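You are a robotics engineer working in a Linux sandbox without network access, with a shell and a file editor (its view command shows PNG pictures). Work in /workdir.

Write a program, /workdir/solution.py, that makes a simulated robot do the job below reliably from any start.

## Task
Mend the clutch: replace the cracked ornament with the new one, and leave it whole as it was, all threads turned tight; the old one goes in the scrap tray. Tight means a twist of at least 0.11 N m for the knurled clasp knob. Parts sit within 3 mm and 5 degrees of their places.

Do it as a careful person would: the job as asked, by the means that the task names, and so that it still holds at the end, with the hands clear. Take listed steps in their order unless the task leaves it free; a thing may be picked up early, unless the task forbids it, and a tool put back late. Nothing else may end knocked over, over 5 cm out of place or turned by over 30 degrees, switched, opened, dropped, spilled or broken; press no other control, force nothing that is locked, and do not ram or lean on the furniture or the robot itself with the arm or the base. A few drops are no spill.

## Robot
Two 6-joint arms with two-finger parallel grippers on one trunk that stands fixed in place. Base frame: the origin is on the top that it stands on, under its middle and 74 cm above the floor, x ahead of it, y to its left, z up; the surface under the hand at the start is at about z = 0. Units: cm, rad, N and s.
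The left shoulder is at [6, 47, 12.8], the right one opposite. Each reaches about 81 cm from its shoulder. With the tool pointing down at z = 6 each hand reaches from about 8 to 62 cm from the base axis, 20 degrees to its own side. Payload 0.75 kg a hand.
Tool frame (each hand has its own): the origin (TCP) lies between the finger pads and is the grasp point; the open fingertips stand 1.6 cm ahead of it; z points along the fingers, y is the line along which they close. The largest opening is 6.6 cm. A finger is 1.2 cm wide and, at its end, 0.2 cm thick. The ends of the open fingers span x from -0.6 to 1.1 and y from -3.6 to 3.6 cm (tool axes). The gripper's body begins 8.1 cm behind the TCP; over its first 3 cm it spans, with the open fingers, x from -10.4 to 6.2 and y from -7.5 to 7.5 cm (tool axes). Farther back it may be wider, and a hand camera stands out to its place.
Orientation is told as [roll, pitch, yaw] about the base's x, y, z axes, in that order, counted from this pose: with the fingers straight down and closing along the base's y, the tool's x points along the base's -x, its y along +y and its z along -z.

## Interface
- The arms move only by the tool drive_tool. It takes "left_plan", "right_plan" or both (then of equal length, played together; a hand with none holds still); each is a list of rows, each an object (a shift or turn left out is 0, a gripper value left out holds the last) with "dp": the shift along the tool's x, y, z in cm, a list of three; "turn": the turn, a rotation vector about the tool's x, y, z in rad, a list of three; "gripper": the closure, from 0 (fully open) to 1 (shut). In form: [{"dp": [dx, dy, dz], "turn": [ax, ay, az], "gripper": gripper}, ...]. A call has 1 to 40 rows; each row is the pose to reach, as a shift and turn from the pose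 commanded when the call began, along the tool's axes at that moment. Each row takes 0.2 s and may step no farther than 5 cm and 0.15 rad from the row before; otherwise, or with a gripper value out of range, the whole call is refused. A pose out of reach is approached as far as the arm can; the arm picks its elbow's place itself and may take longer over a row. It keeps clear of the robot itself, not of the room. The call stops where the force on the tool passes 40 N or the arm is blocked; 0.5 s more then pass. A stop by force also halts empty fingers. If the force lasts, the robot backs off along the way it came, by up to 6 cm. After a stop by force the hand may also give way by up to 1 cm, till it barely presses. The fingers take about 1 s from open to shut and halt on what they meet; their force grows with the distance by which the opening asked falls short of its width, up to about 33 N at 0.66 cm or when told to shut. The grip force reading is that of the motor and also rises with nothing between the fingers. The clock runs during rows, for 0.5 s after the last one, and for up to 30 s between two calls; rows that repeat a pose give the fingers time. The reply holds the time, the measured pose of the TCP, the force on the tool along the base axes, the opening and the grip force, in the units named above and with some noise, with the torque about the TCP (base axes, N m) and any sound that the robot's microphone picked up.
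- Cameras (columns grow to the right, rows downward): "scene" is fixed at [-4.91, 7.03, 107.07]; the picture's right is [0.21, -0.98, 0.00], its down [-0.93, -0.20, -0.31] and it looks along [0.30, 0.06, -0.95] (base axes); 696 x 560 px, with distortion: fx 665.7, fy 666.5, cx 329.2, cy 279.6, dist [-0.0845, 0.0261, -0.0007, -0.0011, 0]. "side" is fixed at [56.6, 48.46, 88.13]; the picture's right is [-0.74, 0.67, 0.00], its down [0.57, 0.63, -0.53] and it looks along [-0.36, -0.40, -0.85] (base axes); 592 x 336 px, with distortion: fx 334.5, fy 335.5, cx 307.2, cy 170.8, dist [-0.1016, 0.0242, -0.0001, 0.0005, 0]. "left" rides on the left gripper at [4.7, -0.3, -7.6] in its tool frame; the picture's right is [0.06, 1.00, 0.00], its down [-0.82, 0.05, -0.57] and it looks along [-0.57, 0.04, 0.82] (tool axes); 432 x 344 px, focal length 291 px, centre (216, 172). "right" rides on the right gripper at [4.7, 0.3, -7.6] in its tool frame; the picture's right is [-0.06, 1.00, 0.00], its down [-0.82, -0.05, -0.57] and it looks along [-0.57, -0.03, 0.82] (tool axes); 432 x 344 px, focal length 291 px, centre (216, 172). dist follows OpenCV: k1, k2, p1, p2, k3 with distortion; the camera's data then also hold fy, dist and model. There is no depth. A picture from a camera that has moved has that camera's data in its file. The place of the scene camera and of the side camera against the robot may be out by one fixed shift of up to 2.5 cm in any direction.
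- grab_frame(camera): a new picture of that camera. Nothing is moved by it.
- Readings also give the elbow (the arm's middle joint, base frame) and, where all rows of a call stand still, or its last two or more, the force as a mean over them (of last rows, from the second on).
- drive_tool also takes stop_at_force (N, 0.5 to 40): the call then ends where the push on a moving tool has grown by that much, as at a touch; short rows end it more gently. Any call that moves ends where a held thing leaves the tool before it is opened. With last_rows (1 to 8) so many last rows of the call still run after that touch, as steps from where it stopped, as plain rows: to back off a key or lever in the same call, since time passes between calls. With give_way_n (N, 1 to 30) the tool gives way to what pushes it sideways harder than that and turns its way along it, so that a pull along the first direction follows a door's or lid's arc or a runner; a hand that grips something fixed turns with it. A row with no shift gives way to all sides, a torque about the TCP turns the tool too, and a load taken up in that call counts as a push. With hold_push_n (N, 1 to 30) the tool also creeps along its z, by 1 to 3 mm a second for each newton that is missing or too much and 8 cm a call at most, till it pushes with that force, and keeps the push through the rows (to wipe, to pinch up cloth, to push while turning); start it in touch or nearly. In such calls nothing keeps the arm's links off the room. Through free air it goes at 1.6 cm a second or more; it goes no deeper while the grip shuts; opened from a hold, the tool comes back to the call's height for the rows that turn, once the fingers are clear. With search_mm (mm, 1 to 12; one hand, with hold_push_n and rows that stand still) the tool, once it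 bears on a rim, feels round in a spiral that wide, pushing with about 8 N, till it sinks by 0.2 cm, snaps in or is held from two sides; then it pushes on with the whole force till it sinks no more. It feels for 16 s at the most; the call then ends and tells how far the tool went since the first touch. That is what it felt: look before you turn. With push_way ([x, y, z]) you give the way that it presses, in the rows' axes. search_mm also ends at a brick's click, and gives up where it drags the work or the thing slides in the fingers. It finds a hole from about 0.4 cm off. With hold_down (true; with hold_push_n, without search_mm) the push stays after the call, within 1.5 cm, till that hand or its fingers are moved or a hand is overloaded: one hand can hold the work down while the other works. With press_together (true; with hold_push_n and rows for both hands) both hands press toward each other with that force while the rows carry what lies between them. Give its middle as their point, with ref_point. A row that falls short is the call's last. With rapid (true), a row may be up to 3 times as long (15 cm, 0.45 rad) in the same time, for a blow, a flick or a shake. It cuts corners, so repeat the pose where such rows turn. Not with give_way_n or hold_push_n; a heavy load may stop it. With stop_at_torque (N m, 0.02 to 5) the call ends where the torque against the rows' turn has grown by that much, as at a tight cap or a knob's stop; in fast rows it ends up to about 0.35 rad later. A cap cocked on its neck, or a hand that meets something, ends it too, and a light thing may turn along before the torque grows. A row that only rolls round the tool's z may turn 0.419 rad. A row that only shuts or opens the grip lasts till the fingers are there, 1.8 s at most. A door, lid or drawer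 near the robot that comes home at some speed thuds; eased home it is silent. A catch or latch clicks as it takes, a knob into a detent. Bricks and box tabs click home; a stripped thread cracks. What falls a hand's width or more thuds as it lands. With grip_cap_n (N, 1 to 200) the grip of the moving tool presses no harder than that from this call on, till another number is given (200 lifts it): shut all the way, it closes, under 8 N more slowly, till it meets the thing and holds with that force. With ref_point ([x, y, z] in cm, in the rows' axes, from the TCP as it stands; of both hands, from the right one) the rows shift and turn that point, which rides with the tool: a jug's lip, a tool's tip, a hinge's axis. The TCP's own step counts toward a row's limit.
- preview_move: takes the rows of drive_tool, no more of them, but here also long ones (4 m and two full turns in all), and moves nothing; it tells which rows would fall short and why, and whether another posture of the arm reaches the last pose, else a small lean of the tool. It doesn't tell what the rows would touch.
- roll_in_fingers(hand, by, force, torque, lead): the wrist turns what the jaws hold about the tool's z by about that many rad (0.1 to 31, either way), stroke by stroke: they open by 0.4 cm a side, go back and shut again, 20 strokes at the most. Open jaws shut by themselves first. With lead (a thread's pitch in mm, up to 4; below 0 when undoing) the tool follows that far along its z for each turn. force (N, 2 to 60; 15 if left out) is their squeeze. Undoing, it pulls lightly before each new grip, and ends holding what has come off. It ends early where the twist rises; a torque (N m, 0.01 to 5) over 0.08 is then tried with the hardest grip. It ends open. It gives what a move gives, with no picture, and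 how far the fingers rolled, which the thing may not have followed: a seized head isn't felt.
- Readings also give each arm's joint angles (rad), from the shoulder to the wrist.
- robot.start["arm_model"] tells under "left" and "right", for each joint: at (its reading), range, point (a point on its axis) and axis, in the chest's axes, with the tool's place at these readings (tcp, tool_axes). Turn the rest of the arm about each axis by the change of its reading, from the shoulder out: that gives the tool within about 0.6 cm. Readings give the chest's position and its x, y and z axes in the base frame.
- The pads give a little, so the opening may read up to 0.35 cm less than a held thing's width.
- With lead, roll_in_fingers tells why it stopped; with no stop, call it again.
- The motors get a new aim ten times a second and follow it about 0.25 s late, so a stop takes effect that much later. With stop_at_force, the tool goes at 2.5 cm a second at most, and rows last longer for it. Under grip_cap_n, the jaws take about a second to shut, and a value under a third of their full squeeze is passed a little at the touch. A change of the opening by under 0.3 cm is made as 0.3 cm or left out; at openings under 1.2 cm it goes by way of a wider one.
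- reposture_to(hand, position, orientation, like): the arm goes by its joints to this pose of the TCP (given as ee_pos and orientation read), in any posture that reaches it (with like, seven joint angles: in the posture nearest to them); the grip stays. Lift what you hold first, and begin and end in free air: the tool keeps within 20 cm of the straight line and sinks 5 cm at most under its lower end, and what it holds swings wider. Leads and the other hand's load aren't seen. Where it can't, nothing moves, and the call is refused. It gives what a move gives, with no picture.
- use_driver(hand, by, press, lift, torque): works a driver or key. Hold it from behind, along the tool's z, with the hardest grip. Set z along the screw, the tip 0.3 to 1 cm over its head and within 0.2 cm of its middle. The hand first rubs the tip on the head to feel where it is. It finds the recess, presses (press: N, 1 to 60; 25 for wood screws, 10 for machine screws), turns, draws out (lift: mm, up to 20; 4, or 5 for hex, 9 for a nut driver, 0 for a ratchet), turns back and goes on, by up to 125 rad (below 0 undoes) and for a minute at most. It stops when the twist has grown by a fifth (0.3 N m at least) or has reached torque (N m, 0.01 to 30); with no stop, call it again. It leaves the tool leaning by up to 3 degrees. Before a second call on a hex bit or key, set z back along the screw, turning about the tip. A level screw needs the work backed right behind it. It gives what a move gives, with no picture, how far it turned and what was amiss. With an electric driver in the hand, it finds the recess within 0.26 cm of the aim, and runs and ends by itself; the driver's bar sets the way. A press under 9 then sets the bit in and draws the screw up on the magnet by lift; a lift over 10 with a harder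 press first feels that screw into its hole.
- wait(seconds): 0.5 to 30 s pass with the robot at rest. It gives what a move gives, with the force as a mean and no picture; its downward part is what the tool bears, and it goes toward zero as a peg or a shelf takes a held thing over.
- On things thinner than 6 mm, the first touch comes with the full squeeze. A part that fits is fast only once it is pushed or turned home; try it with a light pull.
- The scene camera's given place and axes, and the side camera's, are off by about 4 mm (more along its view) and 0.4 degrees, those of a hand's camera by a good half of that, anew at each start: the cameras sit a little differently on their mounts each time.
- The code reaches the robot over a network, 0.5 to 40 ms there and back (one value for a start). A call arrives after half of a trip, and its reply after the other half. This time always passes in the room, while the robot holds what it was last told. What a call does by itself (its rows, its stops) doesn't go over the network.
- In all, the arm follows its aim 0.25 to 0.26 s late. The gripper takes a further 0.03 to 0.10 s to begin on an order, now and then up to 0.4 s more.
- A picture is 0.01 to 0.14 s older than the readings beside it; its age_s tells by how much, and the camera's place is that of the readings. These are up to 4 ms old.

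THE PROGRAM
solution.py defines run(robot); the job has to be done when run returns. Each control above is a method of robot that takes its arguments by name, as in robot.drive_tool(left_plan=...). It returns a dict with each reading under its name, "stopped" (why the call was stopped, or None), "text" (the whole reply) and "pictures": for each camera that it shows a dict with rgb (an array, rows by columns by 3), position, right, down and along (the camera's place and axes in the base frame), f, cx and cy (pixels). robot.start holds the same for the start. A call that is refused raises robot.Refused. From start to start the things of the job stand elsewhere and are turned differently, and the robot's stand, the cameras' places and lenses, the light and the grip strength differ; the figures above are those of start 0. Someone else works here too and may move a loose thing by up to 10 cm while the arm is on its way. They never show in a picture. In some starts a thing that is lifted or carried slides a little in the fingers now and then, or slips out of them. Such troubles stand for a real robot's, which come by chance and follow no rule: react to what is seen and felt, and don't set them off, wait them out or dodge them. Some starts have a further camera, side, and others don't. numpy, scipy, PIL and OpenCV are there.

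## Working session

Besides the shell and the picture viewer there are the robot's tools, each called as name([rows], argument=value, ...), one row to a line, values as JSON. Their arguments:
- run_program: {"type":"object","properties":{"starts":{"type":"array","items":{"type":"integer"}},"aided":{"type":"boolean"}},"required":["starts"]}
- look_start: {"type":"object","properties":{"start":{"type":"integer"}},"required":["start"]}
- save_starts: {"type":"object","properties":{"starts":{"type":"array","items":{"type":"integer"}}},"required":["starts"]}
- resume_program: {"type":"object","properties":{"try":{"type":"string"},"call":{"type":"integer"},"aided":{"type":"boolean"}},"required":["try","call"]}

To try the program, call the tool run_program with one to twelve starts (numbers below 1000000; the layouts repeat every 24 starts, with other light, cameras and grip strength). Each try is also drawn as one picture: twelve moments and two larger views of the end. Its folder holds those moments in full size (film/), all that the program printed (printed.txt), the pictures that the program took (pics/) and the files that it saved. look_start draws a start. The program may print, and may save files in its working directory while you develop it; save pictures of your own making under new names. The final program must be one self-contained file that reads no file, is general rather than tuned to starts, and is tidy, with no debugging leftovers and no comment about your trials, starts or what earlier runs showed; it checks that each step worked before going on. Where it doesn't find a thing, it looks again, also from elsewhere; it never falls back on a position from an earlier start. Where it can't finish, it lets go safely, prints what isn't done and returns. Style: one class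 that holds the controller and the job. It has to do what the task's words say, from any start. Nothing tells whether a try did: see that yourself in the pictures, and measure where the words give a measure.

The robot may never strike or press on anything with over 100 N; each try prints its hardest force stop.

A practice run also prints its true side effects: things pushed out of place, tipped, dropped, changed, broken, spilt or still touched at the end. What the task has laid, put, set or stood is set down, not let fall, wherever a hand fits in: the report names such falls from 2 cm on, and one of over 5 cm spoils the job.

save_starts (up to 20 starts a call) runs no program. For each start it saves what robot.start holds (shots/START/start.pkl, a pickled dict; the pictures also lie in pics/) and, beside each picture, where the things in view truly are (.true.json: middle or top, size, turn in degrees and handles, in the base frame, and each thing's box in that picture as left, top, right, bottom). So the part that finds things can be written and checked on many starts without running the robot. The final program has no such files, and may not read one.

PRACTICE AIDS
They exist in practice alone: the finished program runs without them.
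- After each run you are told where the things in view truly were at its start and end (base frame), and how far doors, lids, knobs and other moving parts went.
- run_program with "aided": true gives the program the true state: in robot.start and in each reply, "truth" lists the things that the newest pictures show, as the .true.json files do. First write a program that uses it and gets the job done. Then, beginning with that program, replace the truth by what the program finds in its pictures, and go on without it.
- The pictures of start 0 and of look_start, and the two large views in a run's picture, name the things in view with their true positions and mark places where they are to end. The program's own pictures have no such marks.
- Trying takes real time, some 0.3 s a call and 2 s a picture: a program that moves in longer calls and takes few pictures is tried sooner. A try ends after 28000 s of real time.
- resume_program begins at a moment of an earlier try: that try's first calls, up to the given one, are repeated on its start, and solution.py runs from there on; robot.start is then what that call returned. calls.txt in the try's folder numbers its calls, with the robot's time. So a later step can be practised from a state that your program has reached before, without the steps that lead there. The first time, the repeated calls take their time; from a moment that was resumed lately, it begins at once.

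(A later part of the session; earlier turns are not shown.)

```bash
cd /workdir; sed -n 860,1200p src/main.py
```

```text
        return overhead(picture, pose(self.skew) @ camera_pose(picture), (25, 0, height), 48, 0.15)

    def hand_view(self, arm, point, height):
        """A fresh map round a point at a height, from a hand's camera."""
        return overhead(self.grab(arm.name), self.tool(arm) @ arm.mount, (*point[:2], arm.floor + height), 26, 0.15)

    def views(self, height, near):
        """One map after another: from the fixed cameras, then from the hands, near a point first."""
        self.park(*self.arms)
        for camera in self.cameras:
            yield self.fixed_view(camera, height)
        lookouts = np.array(list(product((8, 22, 38), (-27, -9, 9, 27), [height])))
        for point in sorted(lookouts, key=lambda point: norm((point - near)[:2])):
            arm = next((arm for arm in self.arms if arm.part), self.nearest(point))
            self.use(arm)
            try:
                self.face(arm, point, 30)
            except RuntimeError:
                continue
            yield self.hand_view(arm, point, height)

    def search(self, name, height, near, detect):
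        """What `detect` first makes out on one map after another."""
        for view in self.views(height, (20, 0, 0) if near is None else near):
            found = detect(view)
            if found is not None:
                return found
        raise RuntimeError(f'the {name} is not to be seen')

    def find(self, part):
        """Look for a part on the table, or on the clutch if it has fallen, and note its place."""
        def detect(view):
            points = patches(view, part)
            on_stud = hidden(points, view.eye, raised(self.clutch, -1)[:3, 3], (4, 4, 6))
            on_holder = box_distance(points, self.clutch, (*HOLDER_HALF, 50)) < -0.3
            points = points[~on_stud & ~on_holder & (norm(points, axis=1) < 65)]
            return min(points, key=lambda point: 0 if part.place is None else norm(point - part.place), default=None)

        if part.fell:
            self.park(*self.arms)
            view = self.fixed_view('scene', PLATE_HEIGHT + TOP + HALF_HEIGHT)
            for point in patches(view, part, grounds=('pink', 'wood')):
                x, y, _ = abs(apply(inv(self.clutch), point))
                if PLATE_X + 0.5 < x < HALF_LENGTH and y < HALF_WIDTH:
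                    part.place = point
                    return
        part.place = self.search(part.name, HALF_HEIGHT, part.place, detect)

    def find_tray(self):
        self.tray = self.search('tray', TRAY_RIM, None if self.tray is None else self.tray[:3, 3], tray_on)

    def map_table(self):
        """Map the bare table and the things of paper that stand on it."""
        self.park(*self.arms)
        table = self.fixed_view('scene', 0)
        paper = cv2.morphologyEx(coloured(table, 'paper'), cv2.MORPH_OPEN, disc(table, 1.0))
        bare = cv2.morphologyEx(coloured(table, 'wood'), cv2.MORPH_CLOSE, disc(table, 0.3))
        table.from_paper, table.room = depth(table, 1 - paper) - depth(table, paper), depth(table, bare)
        self.table = table

    def free_spot(self, part, giver, taker, enough):
        """A place on the bare table, near the clutch and with enough room round it, for a part to wait.

        It suits the arm and lean that put the part there and, if possible, those that are to take it up.
        """
        points = self.table.points[::14, ::14].reshape(-1, 3) + (0, 0, giver[0].floor + HALF_HEIGHT)
        room = self.look_up(self.table.room, points)
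        for other in (self.knob, self.old, self.new):
            if other is not part and other.place is not None:
                room = np.minimum(room, norm((points - other.place)[:, :2], axis=1) - 2)
        room = np.minimum(room, box_distance(points, self.tray, (*TRAY_HALF, 50)))
        reach = norm((points - taker[0].points[0])[:, :2], axis=1)
        merits = (np.minimum(room, enough) - 0.15 * norm((points - self.clutch[:3, 3])[:, :2], axis=1)
                  - 0.3 * np.maximum(abs(reach - 36) - 10, 0))
        for users, point in product(([giver, taker], [giver]), points[np.argsort(-merits)[:300]]):
            if all(self.choose_yaw(arm, point, lean, part.grip, 4.5)[0] > 1.4 - abs(lean) for arm, lean in users):
                return point
        raise RuntimeError('there is no free place on the table')

    # Seeing from close by

    def calibrate(self, arm):
        """Find the camera's place on the hand, the joints' offsets and the clutch's place."""
        self.open_to(arm, FULL_OPENING)
        picture = self.grab(arm.name)
        fingers = fit_edges(picture, -channels(picture).max(0) / 8, finger_edges,
                            lambda x: inv(nudged(arm.mount, x)), spread((0.15, 0.15, 0.3), 0.004), (16, 8, 4, 2, 2))
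        mount_doubt = spread((0.15, 0.15, 0.3), 0.004)
        if fingers.share > 0.6:
            arm.mount, mount_doubt = nudged(arm.mount, fingers.x), fingers.covariance + spread(0.03, 0.001)
        prior = block_diag(spread(0.012, 0.05), mount_doubt, spread((3, 3, 0.5), (0.003, 0.003, 0.2)))
        good = 0
        for turn, distance in ((0, 24), (1.0, 19), (-1.0, 19), (0.5, 27), (-0.5, 22), (1.5, 22)):
            self.face(arm, self.clutch[:3, 3], distance, turn)
            good += self.watch_clutch(arm) if good else self.first_sight(arm, prior)
            if good == 3:
                arm.floor = arm.clutch[2, 3] - PLATE_HEIGHT
                return
        arm.clutch = None
        raise RuntimeError(f'the {arm.name} camera does not make out the clutch')

    def fit_clutch(self, arm, picture, clutch, prior, widths, start=None):
        """Fit changes of the joint offsets, the camera's place and the clutch's pose to a picture."""
        _, green, blue = channels(picture)
        outlines = [project(picture, apply(inv(arm.mount), finger(side, self.opening(arm)))) for side in (-1, 1)]
        fingers = cv2.dilate(cv2.fillPoly(0 * blue, np.int32(outlines), 1), np.ones((7, 7)))
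        angles = self.angles(arm) + arm.offsets

        def usable(points, pixels):
            clear = sample(fingers, pixels) == 0
            if arm.part:
                middle = apply(inv(arm.mount), arm.held[:3, 3])
                clear &= ~hidden(points, np.zeros(3), middle, arm.part.width / 2 + 0.3)
            return clear

        def place(x):
            return inv(forward(arm, angles + x[:6]) @ nudged(arm.mount, x[6:12])) @ nudged(clutch, x[12:])

        return fit_edges(picture, (blue - green) / 8, clutch_edges, place, prior, widths, start, usable)

    def adopt(self, arm, clutch, fit):
        """Take over a fit of the clutch if it is a good one, and tell whether it was."""
        if fit.share < 0.6 or fit.hits < 35:
            return False
        arm.offsets = arm.offsets + fit.x[:6]
        arm.mount = nudged(arm.mount, fit.x[6:12])
        arm.clutch = self.clutch = nudged(clutch, fit.x[12:])
        arm.doubt = fit.covariance
        return True

    def first_sight(self, arm, prior):
        """Make out the clutch with an arm whose wrist may still be off by several degrees."""
        self.gains.pop(arm.name, None)
        self.gains[arm.name] = colour_gains(self.grab(arm.name), self.clutch[:3, 3])
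        picture, tries = self.grab(arm.name), []
        yaw = np.arctan2(self.clutch[1, 0], self.clutch[0, 0])
        for roll, pitch, flip in product((0, -0.06, 0.06), (0, -0.06, 0.06), (0, np.pi)):
            offsets, clutch = np.array([0, 0, 0, roll, pitch, 0]), pose(self.clutch[:3, 3], (0, 0, yaw + flip))
            camera = forward(arm, self.angles(arm) + arm.offsets + offsets) @ arm.mount
            view = overhead(picture, camera, apply(clutch, (0, 0, TOP)), 18, 0.15)
            change = inv(clutch) @ clutch_on(view, yaw + flip + np.linspace(-0.2, 0.2, 11), -np.inf)
            start = np.r_[offsets, np.zeros(6), change[:3, 3], turn_of(change)]
            tries.append((clutch, self.fit_clutch(arm, picture, clutch, prior, (8, 5, 3, 2, 2), start)))
        return self.adopt(arm, *max(tries, key=lambda entry: entry[1].hits * entry[1].share))

    def watch_clutch(self, arm, picture=None, touched=False):
        """Bring the clutch's pose up to date; it has some play in its holder."""
        picture = picture or self.grab(arm.name)
        play = spread(0.25, 0.015) if touched else spread(0.04, 0.002)
        prior = arm.doubt + block_diag(np.zeros((12, 12)), play)
        fits = [self.fit_clutch(arm, picture, arm.clutch, prior, widths)
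                for widths in ((4, 3, 2, 2), (12, 8, 5, 3, 2, 2), (24, 16, 8, 5, 3, 2, 2))]
        return self.adopt(arm, arm.clutch, max(fits, key=lambda fit: fit.hits))

    def fit_part(self, arm, picture, part, guess, prior):
        """Fit a part's pose in the tool frame, from a guess at it; gives its frame, a score and if it is good."""
        red, green, blue = channels(picture)
        image = 40 * (red - blue) / (red + blue + 30) if part is self.knob else ((green + blue) / 2 - red) / 6

        def usable(points, _pixels):
            return abs(apply(arm.mount, points)[:, 1]) < (self.opening(arm) / 2 - 0.05 if arm.part else np.inf)

        def place(x):
            return inv(arm.mount) @ nudged(guess, x)

        fits = [fit_edges(picture, image, lambda eye: part_edges(part, eye), place, prior, widths, usable=usable)
                for widths in ((5, 3, 2, 2), (16, 10, 6, 4, 2, 2), (30, 20, 10, 6, 4, 2, 2))]
        fit = max(fits, key=lambda fit: fit.hits)
        found = SimpleNamespace(frame=nudged(guess, fit.x), score=fit.hits + len(fit.miss), share=fit.share,
                                good=fit.share > 0.45 and fit.hits > 25)
        eye = inv(place(fit.x))[:3, 3]
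        if part is self.knob and -0.94 < eye[2] / norm(eye) < -0.5:
            found.score += 70 if hole_contrast(picture, place(fit.x)) > 1.5 else -70
        if part is self.new:
            starts = [np.r_[fit.x[:3] + nearer * eye / 10,
                            turn_of(pose(turn=tilt * guess[1, :3]) @ pose(turn=(0, 0, spin * STONE_STEP)))]
                      for nearer in (-0.3, 0, 0.3) for spin in np.arange(-0.5, 0.5, 1 / 16)
                      for tilt in (np.arange(-0.6, 0.65, 0.1) if arm.part else [0])]
            fit = fit_stones(picture, image, place, prior + spread(0, (0, 0, 1)), starts)
            found.score += 4 * fit.hits
            if fit.share > 0.55 and fit.hits > 10:
                found.frame, found.good = nudged(guess, fit.x), True
            elif arm.part:
                found.good = False
        return found

    def watch_held(self, arm, picture):
        """Measure anew how the part sits in the fingers; the ornaments swivel between them."""
        if arm.part is self.new:
            found = self.fit_part(arm, picture, arm.part, arm.held, spread(0.3, 0.2))
        else:
            found = self.fit_part(arm, picture, arm.part, arm.gripped, spread(0.2, 0.01))
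        if found.good:
            arm.held = found.frame
        return found.good

    def watch_both(self, arm, touched=False):
        """Measure the held part and the clutch in one picture; tells whether both were made out."""
        picture = self.grab(arm.name)
        return self.watch_held(arm, picture) & self.watch_clutch(arm, picture, touched)

    def fit_resting(self, arm, picture, part, guess, leaning=False):
        """Fit the pose of a part that lies on the table; if it stands and leans on nothing, it stands straight."""
        rock = 0.4 if leaning else 0.002 if guess[2, 2] > 0.9 else 0.06
        axes = np.kron(np.eye(2), guess[:3, :3])
        prior = axes.T @ spread((0.4, 0.4, 0.25), (rock, rock, 0.3)) @ axes
        found = self.fit_part(arm, picture, part, inv(self.tool(arm)) @ guess, prior)
        found.frame = self.tool(arm) @ found.frame
        return found

    def spot(self, arm, part):
        """Note where and which way up a part lies; tells whether it was seen.

        The first look takes in the surroundings; the second is from above, where the outlines differ most.
        """
        scores = 20.0 * (np.arange(len(part.rests)) == 0)
        turn = next(part.turns)
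        for distance, steep in ((20, False), (14, True)):
            on_clutch = part.place[2] > PLATE_HEIGHT / 2
            ground = arm.floor + (PLATE_HEIGHT + TOP if on_clutch else TRAY_FLOOR * self.in_tray(part.place))
            expected = np.r_[part.place[:2], ground + HALF_HEIGHT]
            self.face(arm, expected, distance, turn, steep)
            picture = self.grab(arm.name)
            view = overhead(picture, self.tool(arm) @ arm.mount, expected, 14, 0.08)
            point = min(patches(view, part, expected), key=lambda point: norm(point - expected), default=None)
            if point is None:
                return False
            guesses = [pose((*point[:2], ground)) @ rest for rest in part.rests]
            fits = [self.fit_resting(arm, picture, part, guess) for guess in guesses]
            scores += [fit.score for fit in fits]
            found = fits[scores.argmax()]
            if steep and not found.good:
                found = self.fit_resting(arm, picture, part, raised(guesses[scores.argmax()], 0.3), True)
            part.rest, part.place = found.frame, found.frame[:3, 3]
        return found.good

    def stays(self, arm, part):
        """Measure a spotted part's place anew; tells whether it still lies there."""
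        found = self.fit_resting(arm, self.grab(arm.name), part, part.rest)
        if found.share < 0.25 or norm((found.frame - part.rest)[:2, 3]) > 0.8:
            return False
        part.rest, part.place = found.frame, found.frame[:3, 3]
        return True

    def height_on_stud(self, arm, part):
        """How high above its seat a part sits on the stud or askew on its tip, or None if it is not seen there."""
        seated = 0.2, spread((0.05, 0.05, 0.3), 0.01), 0.5
        perched = STUD_LENGTH + HALF_HEIGHT - part.seat - 2 * part.bore, spread(0.3, 0.3), 1.0
        for turn, guesses in ((0, [seated]), (0.8, [seated, perched])):
            self.face(arm, self.seat(arm, part)[:3, 3], 15, turn)
            picture = self.grab(arm.name)
            for height, prior, tolerance in guesses * self.watch_clutch(arm, picture, True):
                guess = inv(self.tool(arm)) @ self.seat(arm, part, height)
                found = self.fit_part(arm, picture, part, guess, prior)
                miss = (inv(guess) @ found.frame)[:3, 3]
                if found.good and norm(miss[:2]) < tolerance:
                    return height + miss[2]
        return None

    # Handling

    def seat(self, arm, part, height=0.0):
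        """The pose of a part on the stud, `height` above its seat."""
        return arm.clutch @ pose((0, 0, part.seat + height))

    def reach_table(self, arm, part, target):
        """Put the open fingers round a spotted part; tells whether it is still there."""
        expected = part.place
        self.travel(arm, raised(target, 3))
        self.settle(arm, raised(target, 3), 0.3)
        if not self.stays(arm, part):
            return False
        self.settle(arm, pose(part.place - expected) @ raised(target, 1))
        self.slide(arm, apply(inv(target), expected), pose(part.place), 0, 0.12, 0.4)
        return self.stays(arm, part)

    def pick_up(self, arm, part, lean):
        """Take a part off the table and lift it a little; tells whether the hand now has it.

        A part that has moved is only looked up; an overturned one is taken to open ground and turned toward standing.
        """
        self.use(arm)
        self.open_to(arm, FULL_OPENING)
        expected = part.place
        if not self.spot(arm, part):
            raise RuntimeError(f'the {part.name} is not where it was')
        if norm((part.place - expected)[:2]) > 3 or not self.plan(part, [part.place], [arm], [lean]):
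            return False
        standing = part is self.old or part.rest[2, 2] > 0.9
        righting = None if standing else self.righting_grip(arm, part)
        target, release = righting or (self.grip_pose(arm, part, part.place, lean), lean)
        if not self.reach_table(arm, part, target):
            self.shift(arm, 3)
            return False
        self.grasp(arm, part, pose(part.place) if standing else part.rest)
        self.shift(arm, 3)
        self.leeway = 0.0
        if not standing:
            self.set_aside(arm, release)
        elif part is not self.old and not self.watch_held(arm, self.grab(arm.name)):
            raise RuntimeError(f'the {part.name} does not sit well in the fingers')
        return standing

    def hover(self, arm, point, lean):
        """Bring the held part to just above a point."""
        target = raised(self.grip_pose(arm, arm.part, point, lean, arm.held[:3, 3]), 3.5)
        self.travel(arm, target)
        self.settle(arm, target, 0.4)

    def put_down(self, arm, point):
        """Lower the held part till it rests at the point below it, let go and rise."""
        part = arm.part
        self.slide(arm, arm.held[:3, 3], pose(point), -1.5, 0.4, 0.4)
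        frame = self.tool(arm) @ arm.held
        if frame[2, 2] < 0.5:
            self.shift(arm, 0, -1.5 * frame[:2, 2])  # on its rim: roll it on toward its foot
        part.place = frame[:3, 3]
        self.open_to(arm, part.width + 1.6)
        self.shift(arm, 5)

    def set_aside(self, arm, lean=None, then=None):
        """Put the held part on a free place, standing unless another lean is asked for, for the plan `then`."""
        room = 7 if lean is None else 12  # one that does not stand may roll
        if lean is None:
            lean = np.clip(np.arctan2(-arm.gripped[0, 2], -arm.gripped[2, 2]), *LOWEST_LEANS)
        point = self.free_spot(arm.part, (arm, lean), (then.arm, then.lean) if then else (self.turner, 0), room)
        self.hover(arm, point, lean)
        self.put_down(arm, point)

    def fetch(self, part, goal, arms, leans=LEANS):
        """Pick a part off the table in a way that suits a goal, if need be by way of a free place."""
        self.leeway = 0.0
        for _ in range(14):
            plan = self.plan(part, [part.place, goal], arms, leans)
            first = plan or self.plan(part, [part.place], self.arms)
            if not first:  # it may have rolled against something
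                self.leeway += 0.5
                if self.leeway > 1.5:
                    break
            elif self.pick_up(first.arm, part, first.lean):
                if plan:
```

```bash
cd /workdir; sed -n 1200,1520p src/main.py
```

```text
                if plan:
                    return plan
                self.set_aside(first.arm, then=self.plan(part, [goal], arms, leans))
        raise RuntimeError(f'no arm can take the {part.name} there')

    def reach_stud(self, arm, part, lean, height=0.0):
        """Put the open fingers round a part that sits on the stud."""
        self.open_to(arm, FULL_OPENING)
        origin = self.seat(arm, part, height)
        target = self.grip_pose(arm, part, origin[:3, 3], lean)
        self.travel(arm, raised(target, 3))
        if not self.watch_clutch(arm, touched=True):
            raise RuntimeError('the clutch is not made out from close by')
        self.settle(arm, pose((self.seat(arm, part, height) - origin)[:3, 3]) @ raised(target, 1.2))
        self.watch_clutch(arm)
        if not self.slide(arm, part.grip, self.seat(arm, part, height), 0):
            raise RuntimeError(f'the fingers do not get round the {part.name}')

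    def lift_off(self, arm):
        """Draw the held part off the stud; tells whether it came, without the clutch."""
        middle, resting = arm.held[:3, 3], arm.clutch
        start = self.foot(arm)[2] + HALF_HEIGHT
        for rise in (0.6, STUD_LENGTH + HALF_HEIGHT + 0.9 - start):
            risen = self.slide(arm, middle, resting, start + rise, 0.15)
            picture = self.grab(arm.name)
            self.watch_held(arm, picture)
            doubtful = not self.watch_clutch(arm, picture, True) and arm.part is self.knob
            if not risen or doubtful or (arm.clutch - resting)[2, 3] > 0.5 * rise:
                self.slide(arm, middle, resting, start - 0.1, 0.2)
                self.watch_clutch(arm, touched=True)
                return False
        arm.on_stud = False
        return True

    def take_off(self, part, goal, height):
        """Get an ornament off the stud and into a hand that can take it to a goal; returns the plan."""
        start = apply(self.clutch, (0, 0, part.seat + height))
        plan = self.plan(part, [start, goal], self.arms) if height < 0.6 else None
        first = plan or self.plan(part, [start], self.arms)
        if not first:
            raise RuntimeError(f'no arm can take the {part.name}')
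        self.use(first.arm)
        self.reach_stud(first.arm, part, first.lean, height)
        self.grasp(first.arm, part, self.seat(first.arm, part, height))
        if not self.lift_off(first.arm):
            raise RuntimeError(f'the {part.name} sticks on the stud')
        if plan:
            return plan
        self.set_aside(first.arm, then=self.plan(part, [goal], self.arms))
        return self.fetch(part, goal, self.arms)

    def offer(self, arm, yaw, lean):
        """Lower the held part onto the stud till it rests there."""
        part = arm.part

        def target(rise):
            middle = self.seat(arm, part, STUD_LENGTH + HALF_HEIGHT - part.seat + rise)[:3, 3]
            frame = hand_pose(middle, yaw, lean, arm.held[:3, 3])
            held = inv(arm.clutch) @ frame @ arm.held
            askew = np.cross(held[:3, 2], (0, 0, 1))
            if part is self.new:
                askew[2] = -np.angle(complex(*held[:2, 0]) ** 12) / 12
            return pose(middle, arm.clutch[:3, :3] @ askew) @ pose(-middle) @ frame

        def look(touched=False):
            if not self.watch_both(arm, touched):
                raise RuntimeError(f'the {part.name} and the stud are not made out')
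            if (inv(arm.gripped) @ arm.held)[2, 2] < np.cos(0.3):
                raise RuntimeError(f'the {part.name} has swivelled in the fingers')
            return apply(arm.held, (0, 0, -HALF_HEIGHT))

        self.travel(arm, target(3))
        for _ in range(4):
            look(True)
            self.settle(arm, target(1.8))
            self.slide(arm, look(), arm.clutch, STUD_LENGTH + 0.35)
            foot = look()
            self.centre(arm, foot, arm.clutch, 0.06)
            self.slide(arm, foot, arm.clutch, STUD_LENGTH - 0.5, 0.1, 0.18)
            foot = look(True)
            arm.on_stud = self.caught(arm)
            if arm.on_stud:
                return
            self.slide(arm, foot, arm.clutch, STUD_LENGTH + 1, 1.0, 0.4)
        raise RuntimeError(f'the {part.name} does not go onto the stud')

    def caught(self, arm):
        """Whether the stud has entered the part that was lowered onto it.

        The knob's distance from the camera is uncertain, but the height at which it rests is not.
        """
        foot = self.foot(arm)
        if arm.part is self.new:
            return foot[2] < STUD_LENGTH - 0.25 and norm(foot[:2]) < 0.3
        ray = (inv(arm.clutch) @ self.tool(arm) @ (arm.held - arm.mount))[:3, 3]
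        astray = norm((foot + ray * (self.knob.seat + THREAD_LENGTH - HALF_HEIGHT - foot[2]) / ray[2])[:2])
        if 0.18 < astray < 0.4:
            arm.gripped = pose((arm.held - arm.mount)[:3, 3] * (STUD_LENGTH - foot[2]) / ray[2]) @ arm.held
        return astray <= 0.18

    # Turning the knob

    def regrip(self, arm, angle, offset=0.1):
        """Open, roll the wrist to an angle and grip the knob again, `offset` off the tool's axis."""
        grip = (offset, 0, self.knob.grip[2])
        seat = self.seat(arm, self.knob, np.clip(self.undone / THREAD_ANGLE, 0, 1) * THREAD_LENGTH)
        self.open_to(arm, self.knob.width + 1.6)
        self.roll(arm, angle)
        if abs(apply(inv(seat) @ self.tool(arm), grip)[2]) > 0.25:
            self.slide(arm, grip, seat, 0, 0.2)
        self.centre(arm, grip, seat, 0.11)
        self.grasp(arm, self.knob, seat)

    def stroke(self, arm, angle, step=0.4, **options):
        """Turn the gripped knob by rolling the wrist to an angle; tells whether it got there."""
        before = self.angles(arm)[5]
        free = self.roll(arm, angle, step, **options)
        self.undone += self.angles(arm)[5] - before
        return free

    def start_thread(self, arm, yaw):
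        """Set the held knob on the stud and turn it in, till a light pull shows that it has taken."""
        for _ in range(3):
            self.offer(arm, yaw, 0)
            self.undone = THREAD_ANGLE
            self.shift(arm, -0.15)
            self.stroke(arm, max(arm.command[5] - np.pi, -WRIST_ROLL), 0.15, stop_at_torque=0.1)
            if not self.lift_off(arm):
                return
        raise RuntimeError('the thread does not take the knob')

    def tighten(self, arm):
        """Turn the knob on by small steps; returns the twist that it took, less the wrist's own."""
        self.open_to(arm, self.knob.width + 1.6)
        self.roll(arm, 1.0)
        drag = np.mean([self.roll(arm, 0.95 - 0.05 * count) * self.twist(arm) for count in range(6)])
        self.regrip(arm, arm.command[5], 0.3)
        twists = [0.0]
        for _ in range(16):
            self.stroke(arm, arm.command[5] - 0.05)
            twists.append(self.twist(arm) - drag)
            borne = np.convolve(twists, (0.5, 0.5)).max()
            if borne > AMPLY_TIGHT or twists[-1] < borne - 0.1:
                break
        return borne

    def screw_home(self, arm):
        """Turn the knob in till it bears well over the twist that counts as tight."""
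        wanted = AMPLY_TIGHT
        while self.undone > -0.4 * THREAD_ANGLE:
            self.regrip(arm, WRIST_ROLL)
            step = 0.4 if self.undone > 2 * WRIST_ROLL + 3 else 0.14
            if not self.stroke(arm, -WRIST_ROLL, step, stop_at_torque=0.1):
                wanted = max(wanted - 0.015, TIGHT)
                if self.tighten(arm) > wanted:
                    return
        self.undone = THREAD_ANGLE
        raise RuntimeError('the knob does not turn tight')

    # The job

    def survey(self, again):
        if again:
            self.cameras.reverse()
        self.map_table()
        seen = self.clutch = self.search('clutch', PLATE_HEIGHT + TOP, None, clutch_on)
        arm = self.turner = self.nearest(self.clutch[:3, 3])
        self.find_tray()
        self.use(arm)
        self.skew = np.clip((arm.clutch - seen)[:3, 3] * (1, 1, 0), -3, 3)
        self.tray = pose(self.skew) @ self.tray
        self.table.points += self.skew

    def take_knob_off(self, again):
        knob, arm = self.knob, self.turner
        self.use(arm)
        if again and self.undone > THREAD_ANGLE and self.height_on_stud(arm, knob) is None:
            self.find(knob)
            return
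        self.reach_stud(arm, knob, 0, min(self.undone / THREAD_ANGLE, 1) * THREAD_LENGTH)
        broadside = WRIST_ROLL - (WRIST_ROLL - arm.command[5]) % np.pi  # the last stroke ends with this good view
        if self.undone < 0.5:
            self.regrip(arm, arm.command[5] - 0.3, 0.3)
            self.stroke(arm, arm.command[5] + 0.6, 0.1)
        else:
            self.regrip(arm, arm.command[5])
        while self.undone < THREAD_ANGLE + 1.5 or not self.lift_off(arm):
            if self.undone > 2 * THREAD_ANGLE:
                self.undone = THREAD_ANGLE
                raise RuntimeError('the knob does not come off')
            self.regrip(arm, -WRIST_ROLL)
            self.stroke(arm, WRIST_ROLL if self.undone + 2 * WRIST_ROLL < THREAD_ANGLE + 1 else broadside)
        self.set_aside(arm)

    def scrap_old_ornament(self, again):
        old, arm = self.old, self.turner
        self.use(arm)
        height = self.height_on_stud(arm, old) if again and old.place is not None else 0.0
        if height is None:
            self.find_tray()
            self.find(old)
            if self.in_tray(old.place):
                if not old.fell:
                    return
                old.fell = False  # one try at setting it down properly
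            plan = self.fetch(old, self.tray[:3, 3] + (0, 0, HALF_HEIGHT), self.arms)
        else:
            plan = self.take_off(old, self.tray[:3, 3] + (0, 0, HALF_HEIGHT), height)
        arm = plan.arm
        for margin in (1.2, 1.6, 2.0, 2.4):
            point = np.r_[self.tray[:2, 3], arm.floor + TRAY_FLOOR + HALF_HEIGHT]
            self.hover(arm, point, plan.lean)
            if self.over_tray(arm, margin):
                break
            self.find_tray()
        else:
            raise RuntimeError('the tray does not keep still')
        self.put_down(arm, point)
        self.face(arm, point, 22)
        if not any(self.in_tray(point) for point in patches(self.hand_view(arm, point, TRAY_FLOOR + HALF_HEIGHT), old)):
            raise RuntimeError('the cracked ornament is not seen in the tray')

    def in_tray(self, points, margin=0.5):
        return box_distance(points, self.tray, (*TRAY_HALF, 50)) < -margin

    def over_tray(self, arm, margin):
        """Whether the hand's camera sees the tray within a margin of where it should be."""
        view = self.hand_view(arm, self.tray[:3, 3], TRAY_RIM)
        inside = self.in_tray(view.points, margin)
        outside = self.in_tray(view.points, -margin - 2) & ~self.in_tray(view.points, -margin)
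        red, wood = coloured(view, 'red'), coloured(view, 'wood')
        amiss = (wood & inside | red & outside) & (view.tints[..., 2] > -0.7)
        return red[inside].mean() > 0.1 and not cv2.erode(amiss, disc(view, 0.3)).any()

    def fit_new_ornament(self, again):
        new, arm = self.new, self.turner
        goal, height = apply(self.clutch, (0, 0, new.seat)), None
        if again and new.place is not None:
            self.use(arm)
            height = self.height_on_stud(arm, new)
        if height is None:
            self.find(new)
            plan = self.fetch(new, goal, self.arms)
        elif height > 0.6:
            plan = self.take_off(new, goal, height)
        else:
            return
        arm = plan.arm
        self.offer(arm, plan.yaws[1], plan.lean)
        self.slide(arm, apply(arm.held, (0, 0, -HALF_HEIGHT)), arm.clutch, -0.5, 0.15)
        self.open_to(arm, new.width + 1.6)
        self.shift(arm, 4)
        height = self.height_on_stud(arm, new)
        if height is None or height > 0.4:
            raise RuntimeError('the new ornament is not seen on its seat')

    def put_knob_on(self, again):
        knob, arm = self.knob, self.turner
        self.use(arm)
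        height = self.height_on_stud(arm, knob) if again else None
        if height is not None and self.undone >= THREAD_ANGLE:  # the thread is not known to have taken it
            self.take_knob_off(False)
            height = None
        if height is None:
            if again or knob.place is None:
                self.find(knob)
            plan = self.fetch(knob, apply(self.clutch, (0, 0, knob.seat)), [arm], [0])
            self.start_thread(arm, plan.yaws[1])
        else:
            self.undone = max(self.undone, 0)
            self.reach_stud(arm, knob, 0, height)
        self.screw_home(arm)
        self.open_to(arm, FULL_OPENING)
        self.shift(arm, 4)
        height = self.height_on_stud(arm, knob)
        if self.undone > 2 * np.pi and (height is None or height > 0.25):
            self.take_knob_off(False)
            raise RuntimeError('the knob jammed on its thread')

    def let_go(self):
        """Get both hands empty and clear of the work without dropping anything."""
        for arm in self.arms:
            try:
                if arm.part and not arm.on_stud:
                    self.set_aside(arm)
            except RuntimeError as trouble:
                print(f'{trouble}.')
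            try:
                if arm.part:
                    self.put_down(arm, (self.tool(arm) @ arm.held)[:3, 3] * (1, 1, 0))
                self.open_to(arm, FULL_OPENING)
                self.park(arm)
            except RuntimeError as trouble:
                print(f'{trouble}.')

    def mend(self):
        steps = [('find the clutch and the tray', self.survey),
                 ('take the knob off', self.take_knob_off),
                 ('put the cracked ornament in the tray', self.scrap_old_ornament),
                 ('fit the new ornament', self.fit_new_ornament),
                 ('screw the knob on tight', self.put_knob_on)]
        failures = 0
        while steps and failures < 10:
            try:
                steps[0][1](failures > 0)
                steps, failures = steps[1:], 0
            except (RuntimeError, ValueError) as trouble:
                print(f'Could not {steps[0][0]}: {trouble}.')
                failures += 1
                self.let_go()
                if failures % 3 == 0:
                    for arm in self.arms:
                        arm.clutch = None
        self.let_go()
        print('Not done: ' + '; '.join(name for name, _ in steps) + '.' if steps else 'The clutch is mended.')


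def run(robot):
    ClutchMender(robot).mend()
```

```bash
cd /workdir; cp src/main.py src/main_v15.py; cat src/debug.py; cat src/e6.py; cat src/e8.py; ls runs | tail -20; cat dev/tr.sh; grep -n "calibrate\|floor" runs/045_start133/trace.txt | head -20
```

```text
# ================================================================ development wrapper
import pickle, sys, time, traceback
import builtins
TRACE = open('trace.txt', 'w')
def tr(*a): builtins.print(*a, file=TRACE, flush=True)
def print(*a): builtins.print(*a); tr(*a)
np.set_printoptions(precision=2, suppress=True, linewidth=200)
class Spy:
    def __init__(s, robot): s.r = robot; s.start = robot.start; s.Refused = robot.Refused; s.log = [('start', {}, robot.start)]; s.truth = {}; s.note(robot.start); s.t = 0
    def note(s, rep):
        for t in rep.get('truth', []):
            if 'centre' in t: s.truth[t['name']] = t
        s.t = rep.get('time', getattr(s, 't', 0))
    def __getattr__(s, name):
        def call(**k):
            rep = getattr(s.r, name)(**k); s.log.append((name, k, rep)); s.note(rep)
            if rep.get('stopped') or any('reach' in key or 'sound' in key or 'hear' in key for key in rep): (tr if 'torque grew' in str(rep.get('stopped')) else print)('      !!', len(s.log) - 1 - s.__dict__.get('extra', 0), name, rep.get('stopped'), [(key[:60], rep[key]) for key in rep if 'reach' in key or 'sound' in key or 'hear' in key])
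            return rep
        return call
def brief(v):
    if isinstance(v, SimpleNamespace):
        if hasattr(v, 'name'): return v.name
        return '{' + ' '.join(f'{k}={brief(x)}' for k, x in vars(v).items() if k not in ('covariance', 'tints', 'points', 'x')) + '}'
    if isinstance(v, np.ndarray): return f'T{v[:3, 3]}z{np.degrees(v[:2, 2]).round(1)}' if v.shape == (4, 4) else str(v) if v.size < 8 else '..'
    if isinstance(v, dict): return '..'
    if isinstance(v, (list, tuple)): return '[' + ','.join(brief(x) for x in v) + ']'
    if isinstance(v, (float, np.floating)): return f'{v:.2f}'
    return '..' if callable(v) else str(v)
FITS = []
_fit = fit_edges; _fs = fit_stones
def fit_edges(*a, **k):
    f = _fit(*a, **k); FITS.append(f); return f
def fit_stones(*a, **k):
    f = _fs(*a, **k); FITS[:] = [f]; return f
QUIET = set('fit_resting angles tool opening grab holds drive follow move shift clearance look_up choose_yaw broadside aloft seat make_arm fit_clutch adopt fit_part views steer open_to twist load ease foot nearest in_tray roll fixed_view hand_view'.split())
LEVEL = [0]; SNAPS = {}
def trace(name, fn):
    def w(self, *a, **k):
        n = len(self.robot.log); LEVEL[0] += 1; del FITS[:]; out = 'RAISED'
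        arm = a[0] if a and hasattr(a[0], 'mount') else None
        if name.startswith(('watch', 'spot', 'stays', 'first')) and arm is not None: self.robot.log.append(('state', {'name': name}, {'state': pickle.dumps(arm), 'args': brief(a[1:])})); self.robot.extra = getattr(self.robot, '__dict__').get('extra', 0) + 1
        n -= self.robot.__dict__.get('extra', 0) - (1 if name.startswith(('watch', 'spot', 'stays', 'first')) and arm is not None else 0)
        if LEVEL[0] <= 4 and n - 1 not in SNAPS: SNAPS[n - 1] = pickle.dumps({k: v for k, v in vars(self).items() if k not in ('robot', 'table')} | {'reading': {k: v for k, v in self.reading.items() if k != 'pictures'}})
        try:
            out = fn(self, *a, **k); return out
        finally:
            LEVEL[0] -= 1; s = ''; r = self.reading; T = self.robot.truth
            if name.startswith(('watch', 'spot', 'stays', 'first', 'height')) and FITS:
                f = max(FITS, key=lambda f: f.hits); s += f' hits {f.hits:.0f} share {f.share:.2f}'
            if name in ('watch_clutch', 'first_sight') and arm.clutch is not None: s += f' clutch {brief(arm.clutch)} sd {np.sqrt(np.diag(arm.doubt))[12:15]}'
            if name in ('spot', 'stays') and out is True:
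                tn = {'knob': 'knurled clasp knob', 'new ornament': 'ornament'}.get(a[1].name, a[1].name); s += f' rest {a[1].place} axis {a[1].rest[:3, 2]}' + (f' TRUE {T[tn]["centre"]} tilt {T[tn]["tilt"]}' if tn in T else '')
            if name == 'calibrate': s += f' dq {np.degrees(arm.offsets)} floor {arm.floor:.2f}'
            if name in ('watch_held', 'watch_clutch', 'slide', 'stroke', 'grasp', 'centre') and arm.part and arm.clutch is not None:
                rel = inv(arm.clutch) @ self.tool(arm) @ arm.held
                if name == 'watch_held': s += f' held {brief(arm.held)}'
                tn = {'knob': 'knurled clasp knob', 'new ornament': 'ornament'}.get(arm.part.name, arm.part.name)
                if norm(rel[:2, 3]) < 3:
                    s += f' rel {(self.tool(arm) @ arm.held - arm.clutch)[:3, 3]} tilt {np.degrees(np.arccos(min(rel[2, 2], 1))):.1f}'
                    if tn in T and 'box clutch' in T and 'truth' in r: s += f' TRUE {np.array(T[tn]["centre"]) - T["box clutch"]["centre"] - (0, 0, 4.1)} tilt {T[tn]["tilt"]} yaw {T[tn]["yaw"]} cl {T["box clutch"]["centre"]} {T["box clutch"]["tilt"]}'
                elif tn in T and 'truth' in r: s += f' TRUE {T[tn]["centre"]} tilt {T[tn]["tilt"]}'
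            if name in ('stroke', 'grasp'): s += f' undone {self.undone:.1f} tw {self.twist(arm):.2f} open {self.opening(arm)} F {r[arm.name + "_contact_force"]} M {r[arm.name + "_moment"]}'
            if name == 'settle': s += f' miss {(self.tool(arm) - a[1])[:3, 3]} {np.degrees(turn_of(inv(a[1]) @ self.tool(arm)))}'
            m = len(self.robot.log) - self.robot.__dict__.get('extra', 0)
            if out == 'RAISED' if isinstance(out, str) else name != 'centre' or sys._getframe(1).f_code.co_name != 'slide': (print if name == 'tighten' else tr)(f'{"  " * LEVEL[0]}[{n}-{m - 1} t{self.robot.t:.0f}] {name}({",".join(brief(x) for x in a)}) -> {brief(out)}{s}')
    return w
for _n, _f in list(vars(ClutchMender).items()):
    if callable(_f) and not _n.startswith('_') and _n not in QUIET: setattr(ClutchMender, _n, trace(_n, _f))
def run(robot):
    spy = Spy(robot); t = time.time(); job = None
    try:
        if 'RESUME' in globals():
            job = ClutchMender.__new__(ClutchMender); job.robot = spy; vars(job).update(pickle.load(open(f'/workdir/runs/{RESUME[0]}/job.pkl', 'rb')))
            if len(RESUME) > 1: vars(job).update(pickle.loads(pickle.load(open(f'/workdir/runs/{RESUME[0]}/snaps.pkl', 'rb'))[RESUME[1]]))
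            fresh = ClutchMender(SimpleNamespace(start=pickle.load(open(f'/workdir/runs/{RESUME[0]}/log.pkl', 'rb'))[0][2])); spy.log[0] = ('start', {}, fresh.reading)
            for key in ('old', 'new', 'knob'): vars(getattr(job, key)).update({k: v for k, v in vars(getattr(fresh, key)).items() if k != 'place'})
        else: job = ClutchMender(spy)
        (experiment if 'experiment' in globals() else ClutchMender.mend)(job)
    except Exception: tr(traceback.format_exc()); builtins.print("CRASH", traceback.format_exc()[-400:])
    print('real', round(time.time() - t), 'cpu', round(time.process_time()), 'sim', spy.t)
    pickle.dump(SNAPS, open('snaps.pkl', 'wb')); pickle.dump(spy.log, open('log.pkl', 'wb'))
    if job: pickle.dump({k: v for k, v in vars(job).items() if k != 'robot'}, open('job.pkl', 'wb'))


# practice only: let each carried part fall once, somewhere on its way
import random
def experiment(job):
    rng = random.Random(int(abs(job.robot.start['pictures']['scene']['position'][0]) * 1000))
    drive = job.drive; state = dict(done=set(), gone=0.0, key=None, at=0)
    def spoiled(arm, rows, **options):
        if arm.part and not arm.on_stud and 'dp' in rows[0]:
            key = (arm.part.name, arm.part is job.knob and job.new.place is not None)
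            if key != state['key']: state.update(key=key, gone=0.0, at=rng.uniform(3, 22) if key in (('knob', False), ('cracked ornament', False)) else rng.uniform(12, 32))
            if key not in state['done']:
                last = np.zeros(3)
                for i, row in enumerate(rows):
                    state['gone'] += norm(np.array(row['dp']) - last); last = np.array(row['dp'])
                    if state['gone'] > state['at']:
                        state['done'].add(key); rows = [dict(r) for r in rows[:i + 2]]
                        rows[i]['gripper'] = max(0.0, 1 - (arm.part.width + 1.2) / FULL_OPENING); rows += rows[-1:] * 2
                        part = arm.part; n = len(job.robot.log) - job.robot.__dict__.get('extra', 0)
                        try: return drive(arm, rows, **options)
                        finally:
                            arm.command = job.angles(arm)
                            print('   DROP', n, key[0], (job.tool(arm) - job.clutch)[:3, 3].round())
        return drive(arm, rows, **options)
    ClutchMender.drive = lambda self, *a, **k: spoiled(*a, **k)
    job.mend()

RESUME = ('RUNNAME',)
def experiment(job):
    job.leeway = 0.0; job.turner = job.nearest(job.clutch[:3, 3])
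    job.table.from_paper = job.table.from_paper - depth(job.table, np.uint8(job.table.from_paper == 0))
    names = ['survey', 'take_knob_off', 'scrap_old_ornament', 'fit_new_ornament', 'put_knob_on']
    step = getattr(ClutchMender, names[FIRST])
    for name in names[:FIRST]:
        if name != 'take_knob_off': setattr(ClutchMender, name, lambda self, again: None)
    if FIRST > 1:
        off = ClutchMender.take_knob_off; count = [0]
        def skip(self, again):
            count[0] += 1
            if count[0] > 1: off(self, again)
        ClutchMender.take_knob_off = skip
    setattr(ClutchMender, names[FIRST], lambda self, again: step(self, True))
    getattr(job, ('knob', 'knob', 'old', 'new', 'knob')[FIRST]).fell = True
    job.mend()
043_start113
043_start120
043_start121
043_start122
043_start123
043_start124
043_start125
043_start126
043_start127
043_start128
043_start129
044_start102
045_start130
045_start131
045_start133
045_start135
045_start137
045_start138
045_start140
045_start143
#!/bin/bash
# tr.sh RUN from to : trace lines whose first call number is within the range
awk -v a=$2 -v b=$3 '{s=$0; sub(/^ */,"",s); if (match(s,/^\[[0-9]+-[0-9]+/)) {split(substr(s,2,RLENGTH-1),q,"-"); n=q[2]} if (n>=a && n<=b) print s}' /workdir/runs/$1/trace.txt | grep -v "plan(\|park(\|use(\|grip_pose\|watch_both\|travel(\|face(" | sed 's/ sd \[[^]]*\]//; s/ -> None//' | cut -c1-${4:-230}
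20:      [6-14 t18] calibrate(right) -> None dq [-0.    0.19  0.04  3.81  1.11  0.97] floor 0.31
119:        [103-112 t159] calibrate(left) -> None dq [-1.92 -1.26  0.76  0.74 -0.08 -1.39] floor 1.57
272:      [259-267 t358] calibrate(right) -> None dq [ 0.02  0.11 -0.57  3.52  1.89  0.47] floor 0.68
406:          [374-385 t523] calibrate(left) -> None dq [-1.81 -1.42  0.93  0.68 -0.25 -0.18] floor 1.12
458:      [427-435 t593] calibrate(right) -> None dq [-0.07  0.65 -0.97  3.68  1.6   0.38] floor 0.58
497:          [465-476 t654] calibrate(left) -> None dq [-1.98 -0.67  1.37  0.51 -2.09  0.92] floor -0.08
691:      [656-664 t933] calibrate(right) -> None dq [-0.06  0.73 -1.21  3.76  1.85  0.52] floor 0.64
730:          [694-704 t992] calibrate(left) -> None dq [-2.22 -0.52  1.    0.54 -1.86  1.08] floor -0.02
924:      [886-894 t1272] calibrate(right) -> None dq [ 0.    0.22 -1.21  3.76  2.53  0.2 ] floor 0.97
963:          [924-933 t1331] calibrate(left) -> None dq [-2.55 -0.48  0.89  0.52 -1.8   0.97] floor 0.05
```

```bash
cd /workdir; sed -n 100,150p runs/045_start133/trace.txt | cut -c1-220; grep -h "calibrate(" runs/04[0-5]_*/trace.txt | sed 's/.*floor //' | sort -n | awk '{a[NR]=$1} END {print NR, a[1], a[2], a[3], a[int(NR/4)], a[int(NR/2)], a[int(3*NR/4)], a[NR-3], a[NR-2], a[NR-1], a[NR]}'
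```

```text
        [100-100 t143] travel(right,T[ 28.   -45.12  28.  ]z[0. 0.]) -> None
      [100-100 t143] park(left,right) -> None
        [102-101 t143] park(left,right) -> None
      [102-102 t143] search(knob,1.00,[15.46 -9.53  0.  ],..) -> [13.66 -8.89  1.  ]
    [100-102 t143] find(knob) -> None
  [96-102 t143] take_knob_off(True) -> None
      [103-102 t143] park(left) -> None
    [103-102 t143] use(right) -> None
      [103-102 t143] plan(cracked ornament,[[ 24.43 -10.78  13.52],[39.84 16.29  1.4 ]],[left,right]) -> {arm=left lean=0.45 yaws=[-0.66,-0.44]}
        [103-102 t143] park(right) -> None
            [105-105 t151] travel(left,T[20.74 -1.58 23.39]z[  3.5 -10.8]) -> None
          [105-105 t151] face(left,[ 24.45 -10.79  12.52],24,0) -> None
          [106-107 t151] first_sight(left,..) -> True hits 151 share 0.95 clutch T[ 24.1  -10.27  12.74]z[-0. -0.] sd [0.41 0.87 0.39]
            [108-109 t155] travel(left,T[18.61 -6.67 19.89]z[ 9. -7.]) -> None
          [108-109 t155] face(left,[ 24.1  -10.27  12.74],19,1.00) -> None
          [110-110 t155] watch_clutch(left) -> True hits 163 share 0.86 clutch T[23.45 -9.67 13.38]z[-0.1 -0.4] sd [0.31 0.66 0.34]
            [111-111 t159] travel(left,T[24.94 -3.26 20.52]z[ -3.4 -10.9]) -> None
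          [111-111 t159] face(left,[23.45 -9.67 13.38],19,-1.00) -> None
          [112-112 t159] watch_clutch(left) -> True hits 118 share 0.91 clutch T[25.82 -8.73 13.67]z[-0.6 -0.3] sd [0.24 0.47 0.29]
        [103-112 t159] calibrate(left) -> None dq [-1.92 -1.26  0.76  0.74 -0.08 -1.39] floor 1.57
      [103-112 t159] use(left) -> None
          [114-113 t160] plan(cracked ornament,[[25.81 -8.73 14.67]],[left],[0.45]) -> {arm=left lean=0.45 yaws=[-0.63]}
        [114-113 t160] grip_pose(left,cracked ornament,[25.81 -8.73 14.67],0.45) -> T[25.62 -8.6  15.62]z[ 20.1 -14.7]
        [114-116 t165] travel(left,T[25.62 -8.6  18.62]z[ 20.1 -14.7]) -> None
        [117-117 t165] watch_clutch(left) -> True hits 78 share 0.88 clutch T[25.58 -8.25 13.45]z[-1.1 -1.1] sd [0.22 0.45 0.29]
        [118-118 t166] settle(left,T[25.37 -8.13 16.59]z[ 20.1 -14.7]) -> None miss [0.   0.   0.11] [ 0.   -0.07 -0.09]
        [119-119 t166] watch_clutch(left) -> True hits 80 share 0.76 clutch T[25.52 -8.23 13.42]z[-1.1 -1.1] sd [0.21 0.45 0.28]
        [120-133 t177] slide(left,[0.20,0,0.95],T[25.5  -8.25 14.42]z[-1.1 -1.1],0) -> True
      [113-133 t177] reach_stud(left,cracked ornament,0.45,0.00) -> None
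      [134-134 t178] grasp(left,cracked ornament,T[25.5  -8.25 14.42]z[-1.1 -1.1]) -> None rel [-0.34 -0.08  1.09] tilt 0.1 TRUE [0.1 0.  1. ] tilt 0 yaw -99.0 cl [24.0, -10.0, 8.0] 0 undone 41.4 tw -0.03 open 3.32 F [1.
        [135-139 t182] slide(left,[ 0.17 -0.13  0.79],T[25.52 -8.23 13.42]z[-1.1 -1.1],1.70,0.15) -> True rel [-0.16  0.02  1.82] tilt 0.4 TRUE [0.2 0.  1.8] tilt 1 yaw -99.0 cl [24.1, -9.9, 8.0] 1
        [141-140 t182] watch_held(left,..) -> False hits 34 share 0.44 held T[ 0.17 -0.13  0.79]z[-25.2  -2.1] rel [-0.16  0.02  1.82] tilt 0.4 TRUE [0.2 0.  1.8] tilt 1 yaw -99.0 cl [24.1, -9.9, 8.0] 1
        [141-140 t182] watch_clutch(left,..,True) -> True hits 67 share 0.75 clutch T[25.82 -8.12 13.52]z[-0.2 -1.3] sd [0.21 0.45 0.28] rel [-0.47 -0.09  1.72] tilt 0.5 TRUE [0.2 0.  1.8] tilt 1 yaw -99.0 cl [24.1, -9.9
        [141-154 t193] slide(left,[ 0.17 -0.13  0.79],T[25.52 -8.23 13.42]z[-1.1 -1.1],4.60,0.15) -> True rel [-0.42 -0.17  5.03] tilt 1.1 TRUE [0.4 0.  5.2] tilt 0 yaw -99.0 cl [24.0, -9.9, 8.0] 0
        [156-155 t193] watch_held(left,..) -> True hits 41 share 0.53 held T[-0.07  0.28  0.7 ]z[-25.1  -1.9] rel [-0.04  0.06  5.2 ] tilt 1.2 TRUE [0.4 0.  5.2] tilt 0 yaw -99.0 cl [24.0, -9.9, 8.0] 0
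        [156-155 t193] watch_clutch(left,..,True) -> True hits 73 share 0.91 clutch T[25.61 -8.05 13.48]z[-1. -1.] sd [0.21 0.44 0.28] rel [ 0.17 -0.01  5.23] tilt 0.4 TRUE [0.4 0.  5.2] tilt 0 yaw -99.0 cl [24.0, -9.9, 
      [135-155 t193] lift_off(left) -> True
    [103-155 t193] take_off(cracked ornament,[39.84 16.29  1.4 ],0.00) -> {arm=left lean=0.45 yaws=[-0.66,-0.44]}
        [156-155 t193] plan(cracked ornament,[[39.84 16.29  2.97]],[left],[0.45]) -> {arm=left lean=0.45 yaws=[-0.74]}
      [156-155 t193] grip_pose(left,cracked ornament,[39.84 16.29  2.97],0.45,[-0.07  0.28  0.7 ]) -> T[39.38 16.33  3.58]z[ 18.5 -16.7]
      !! 157 drive_tool stopped in row 6 (left hand): the held thing left the tool; the commanded pose is now the measured one [('heard', 'thud')]
   DROP 157 cracked ornament [ 7. 12.  9.]
      [156-158 t198] travel(left,T[39.38 16.33  7.08]z[ 18.5 -16.7]) -> RAISED
    [156-158 t198] hover(left,[39.84 16.29  2.97],0.45) -> RAISED
  [103-158 t198] scrap_old_ornament(False) -> RAISED
Could not put the cracked ornament in the tray: the cracked ornament slipped out of the fingers.
      [160-160 t204] travel(left,T[28.   45.12 28.  ]z[ 0. -0.]) -> None
    [160-160 t204] park(left) -> None
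    [162-161 t204] park(right) -> None
  [159-161 t204] let_go() -> None
      [162-161 t204] park(left) -> None
76 -0.22 -0.12 -0.08 0.12 0.26 0.41 0.75 0.97 1.12 1.57
```

```bash
cd /workdir; grep -n "Could not\|DROP\|spot(\|stays(" runs/045_start133/trace.txt | cut -c1-230 | head -70
```

```text
77:      [89-88 t119] free_spot(knob,[right,0.00],[right,0],7) -> [13.74 -9.51  1.31]
81:   DROP 90 knob [-9.  1.  9.]
86:Could not take the knob off: the knob slipped out of the fingers.
141:   DROP 157 cracked ornament [ 7. 12.  9.]
145:Could not put the cracked ornament in the tray: the cracked ornament slipped out of the fingers.
174:        [173-179 t229] spot(left,cracked ornament) -> True hits 65 share 0.68 rest [52.04 21.75  3.11] axis [0. 0. 1.] TRUE [51.7, 19.6, 1.0] tilt 180
183:        [181-188 t244] spot(left,cracked ornament) -> True hits 60 share 0.62 rest [52.02 21.17  3.42] axis [ 0. -0.  1.] TRUE [51.7, 19.6, 1.0] tilt 180
189:          [195-195 t257] stays(left,cracked ornament) -> True hits 60 share 0.62 rest [52.74 20.98  3.39] axis [0. 0. 1.] TRUE [51.7, 19.6, 1.0] tilt 180
192:          [209-209 t267] stays(left,cracked ornament) -> True hits 52 share 0.54 rest [52.81 21.08  3.38] axis [0. 0. 1.] TRUE [51.7, 19.6, 1.0] tilt 180
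213:Could not put the cracked ornament in the tray: the cracked ornament slipped out of the fingers.
242:        [239-243 t324] spot(left,cracked ornament) -> True hits 75 share 0.78 rest [42.43 19.27  3.67] axis [-0. -0.  1.] TRUE [41.3, 17.7, 1.4] tilt 0
248:          [246-246 t329] stays(left,cracked ornament) -> True hits 67 share 0.70 rest [42.5  19.13  3.49] axis [ 0. -0.  1.] TRUE [41.3, 17.7, 1.4] tilt 0
251:          [252-252 t333] stays(left,cracked ornament) -> True hits 52 share 0.54 rest [42.53 19.09  3.37] axis [ 0. -0.  1.] TRUE [41.3, 17.7, 1.4] tilt 0
257:Could not put the cracked ornament in the tray: the fingers did not get hold of the cracked ornament.
299:        [278-285 t386] spot(right,new ornament) -> True hits 4 share 0.50 rest [  6.66 -16.64   1.94] axis [-0. -0.  1.] TRUE [6.4, -16.5, 1.0] tilt 0
305:          [288-288 t389] stays(right,new ornament) -> True hits 19 share 0.78 rest [  6.61 -16.66   1.89] axis [ 0. -0.  1.] TRUE [6.4, -16.5, 1.0] tilt 0
308:          [300-300 t398] stays(right,new ornament) -> True hits 17 share 0.72 rest [  6.58 -16.66   1.77] axis [ 0. -0.  1.] TRUE [6.4, -16.5, 1.0] tilt 0
315:Could not fit the new ornament: the new ornament slipped out of the fingers.
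341:        [318-324 t439] spot(right,new ornament) -> True hits 3 share 0.38 rest [  5.77 -17.96   1.84] axis [-0.  0.  1.] TRUE [5.5, -17.9, 1.0] tilt 0
347:          [328-328 t444] stays(right,new ornament) -> True hits 19 share 0.75 rest [  5.7  -18.     1.84] axis [-0. -0.  1.] TRUE [5.5, -17.9, 1.0] tilt 0
350:          [334-334 t448] stays(right,new ornament) -> True hits 17 share 0.76 rest [  5.65 -17.99   1.76] axis [-0. -0.  1.] TRUE [5.5, -17.9, 1.0] tilt 0
358:   DROP 339 new ornament [-14.  -6.   9.]
362:Could not fit the new ornament: the new ornament slipped out of the fingers.
443:Could not fit the new ornament: the new ornament is not to be seen.
534:Could not fit the new ornament: the new ornament is not to be seen.
605:Could not fit the new ornament: the new ornament is not to be seen.
676:Could not fit the new ornament: the new ornament is not to be seen.
767:Could not fit the new ornament: the new ornament is not to be seen.
838:Could not fit the new ornament: the new ornament is not to be seen.
909:Could not fit the new ornament: the new ornament is not to be seen.
1000:Could not fit the new ornament: the new ornament is not to be seen.
```

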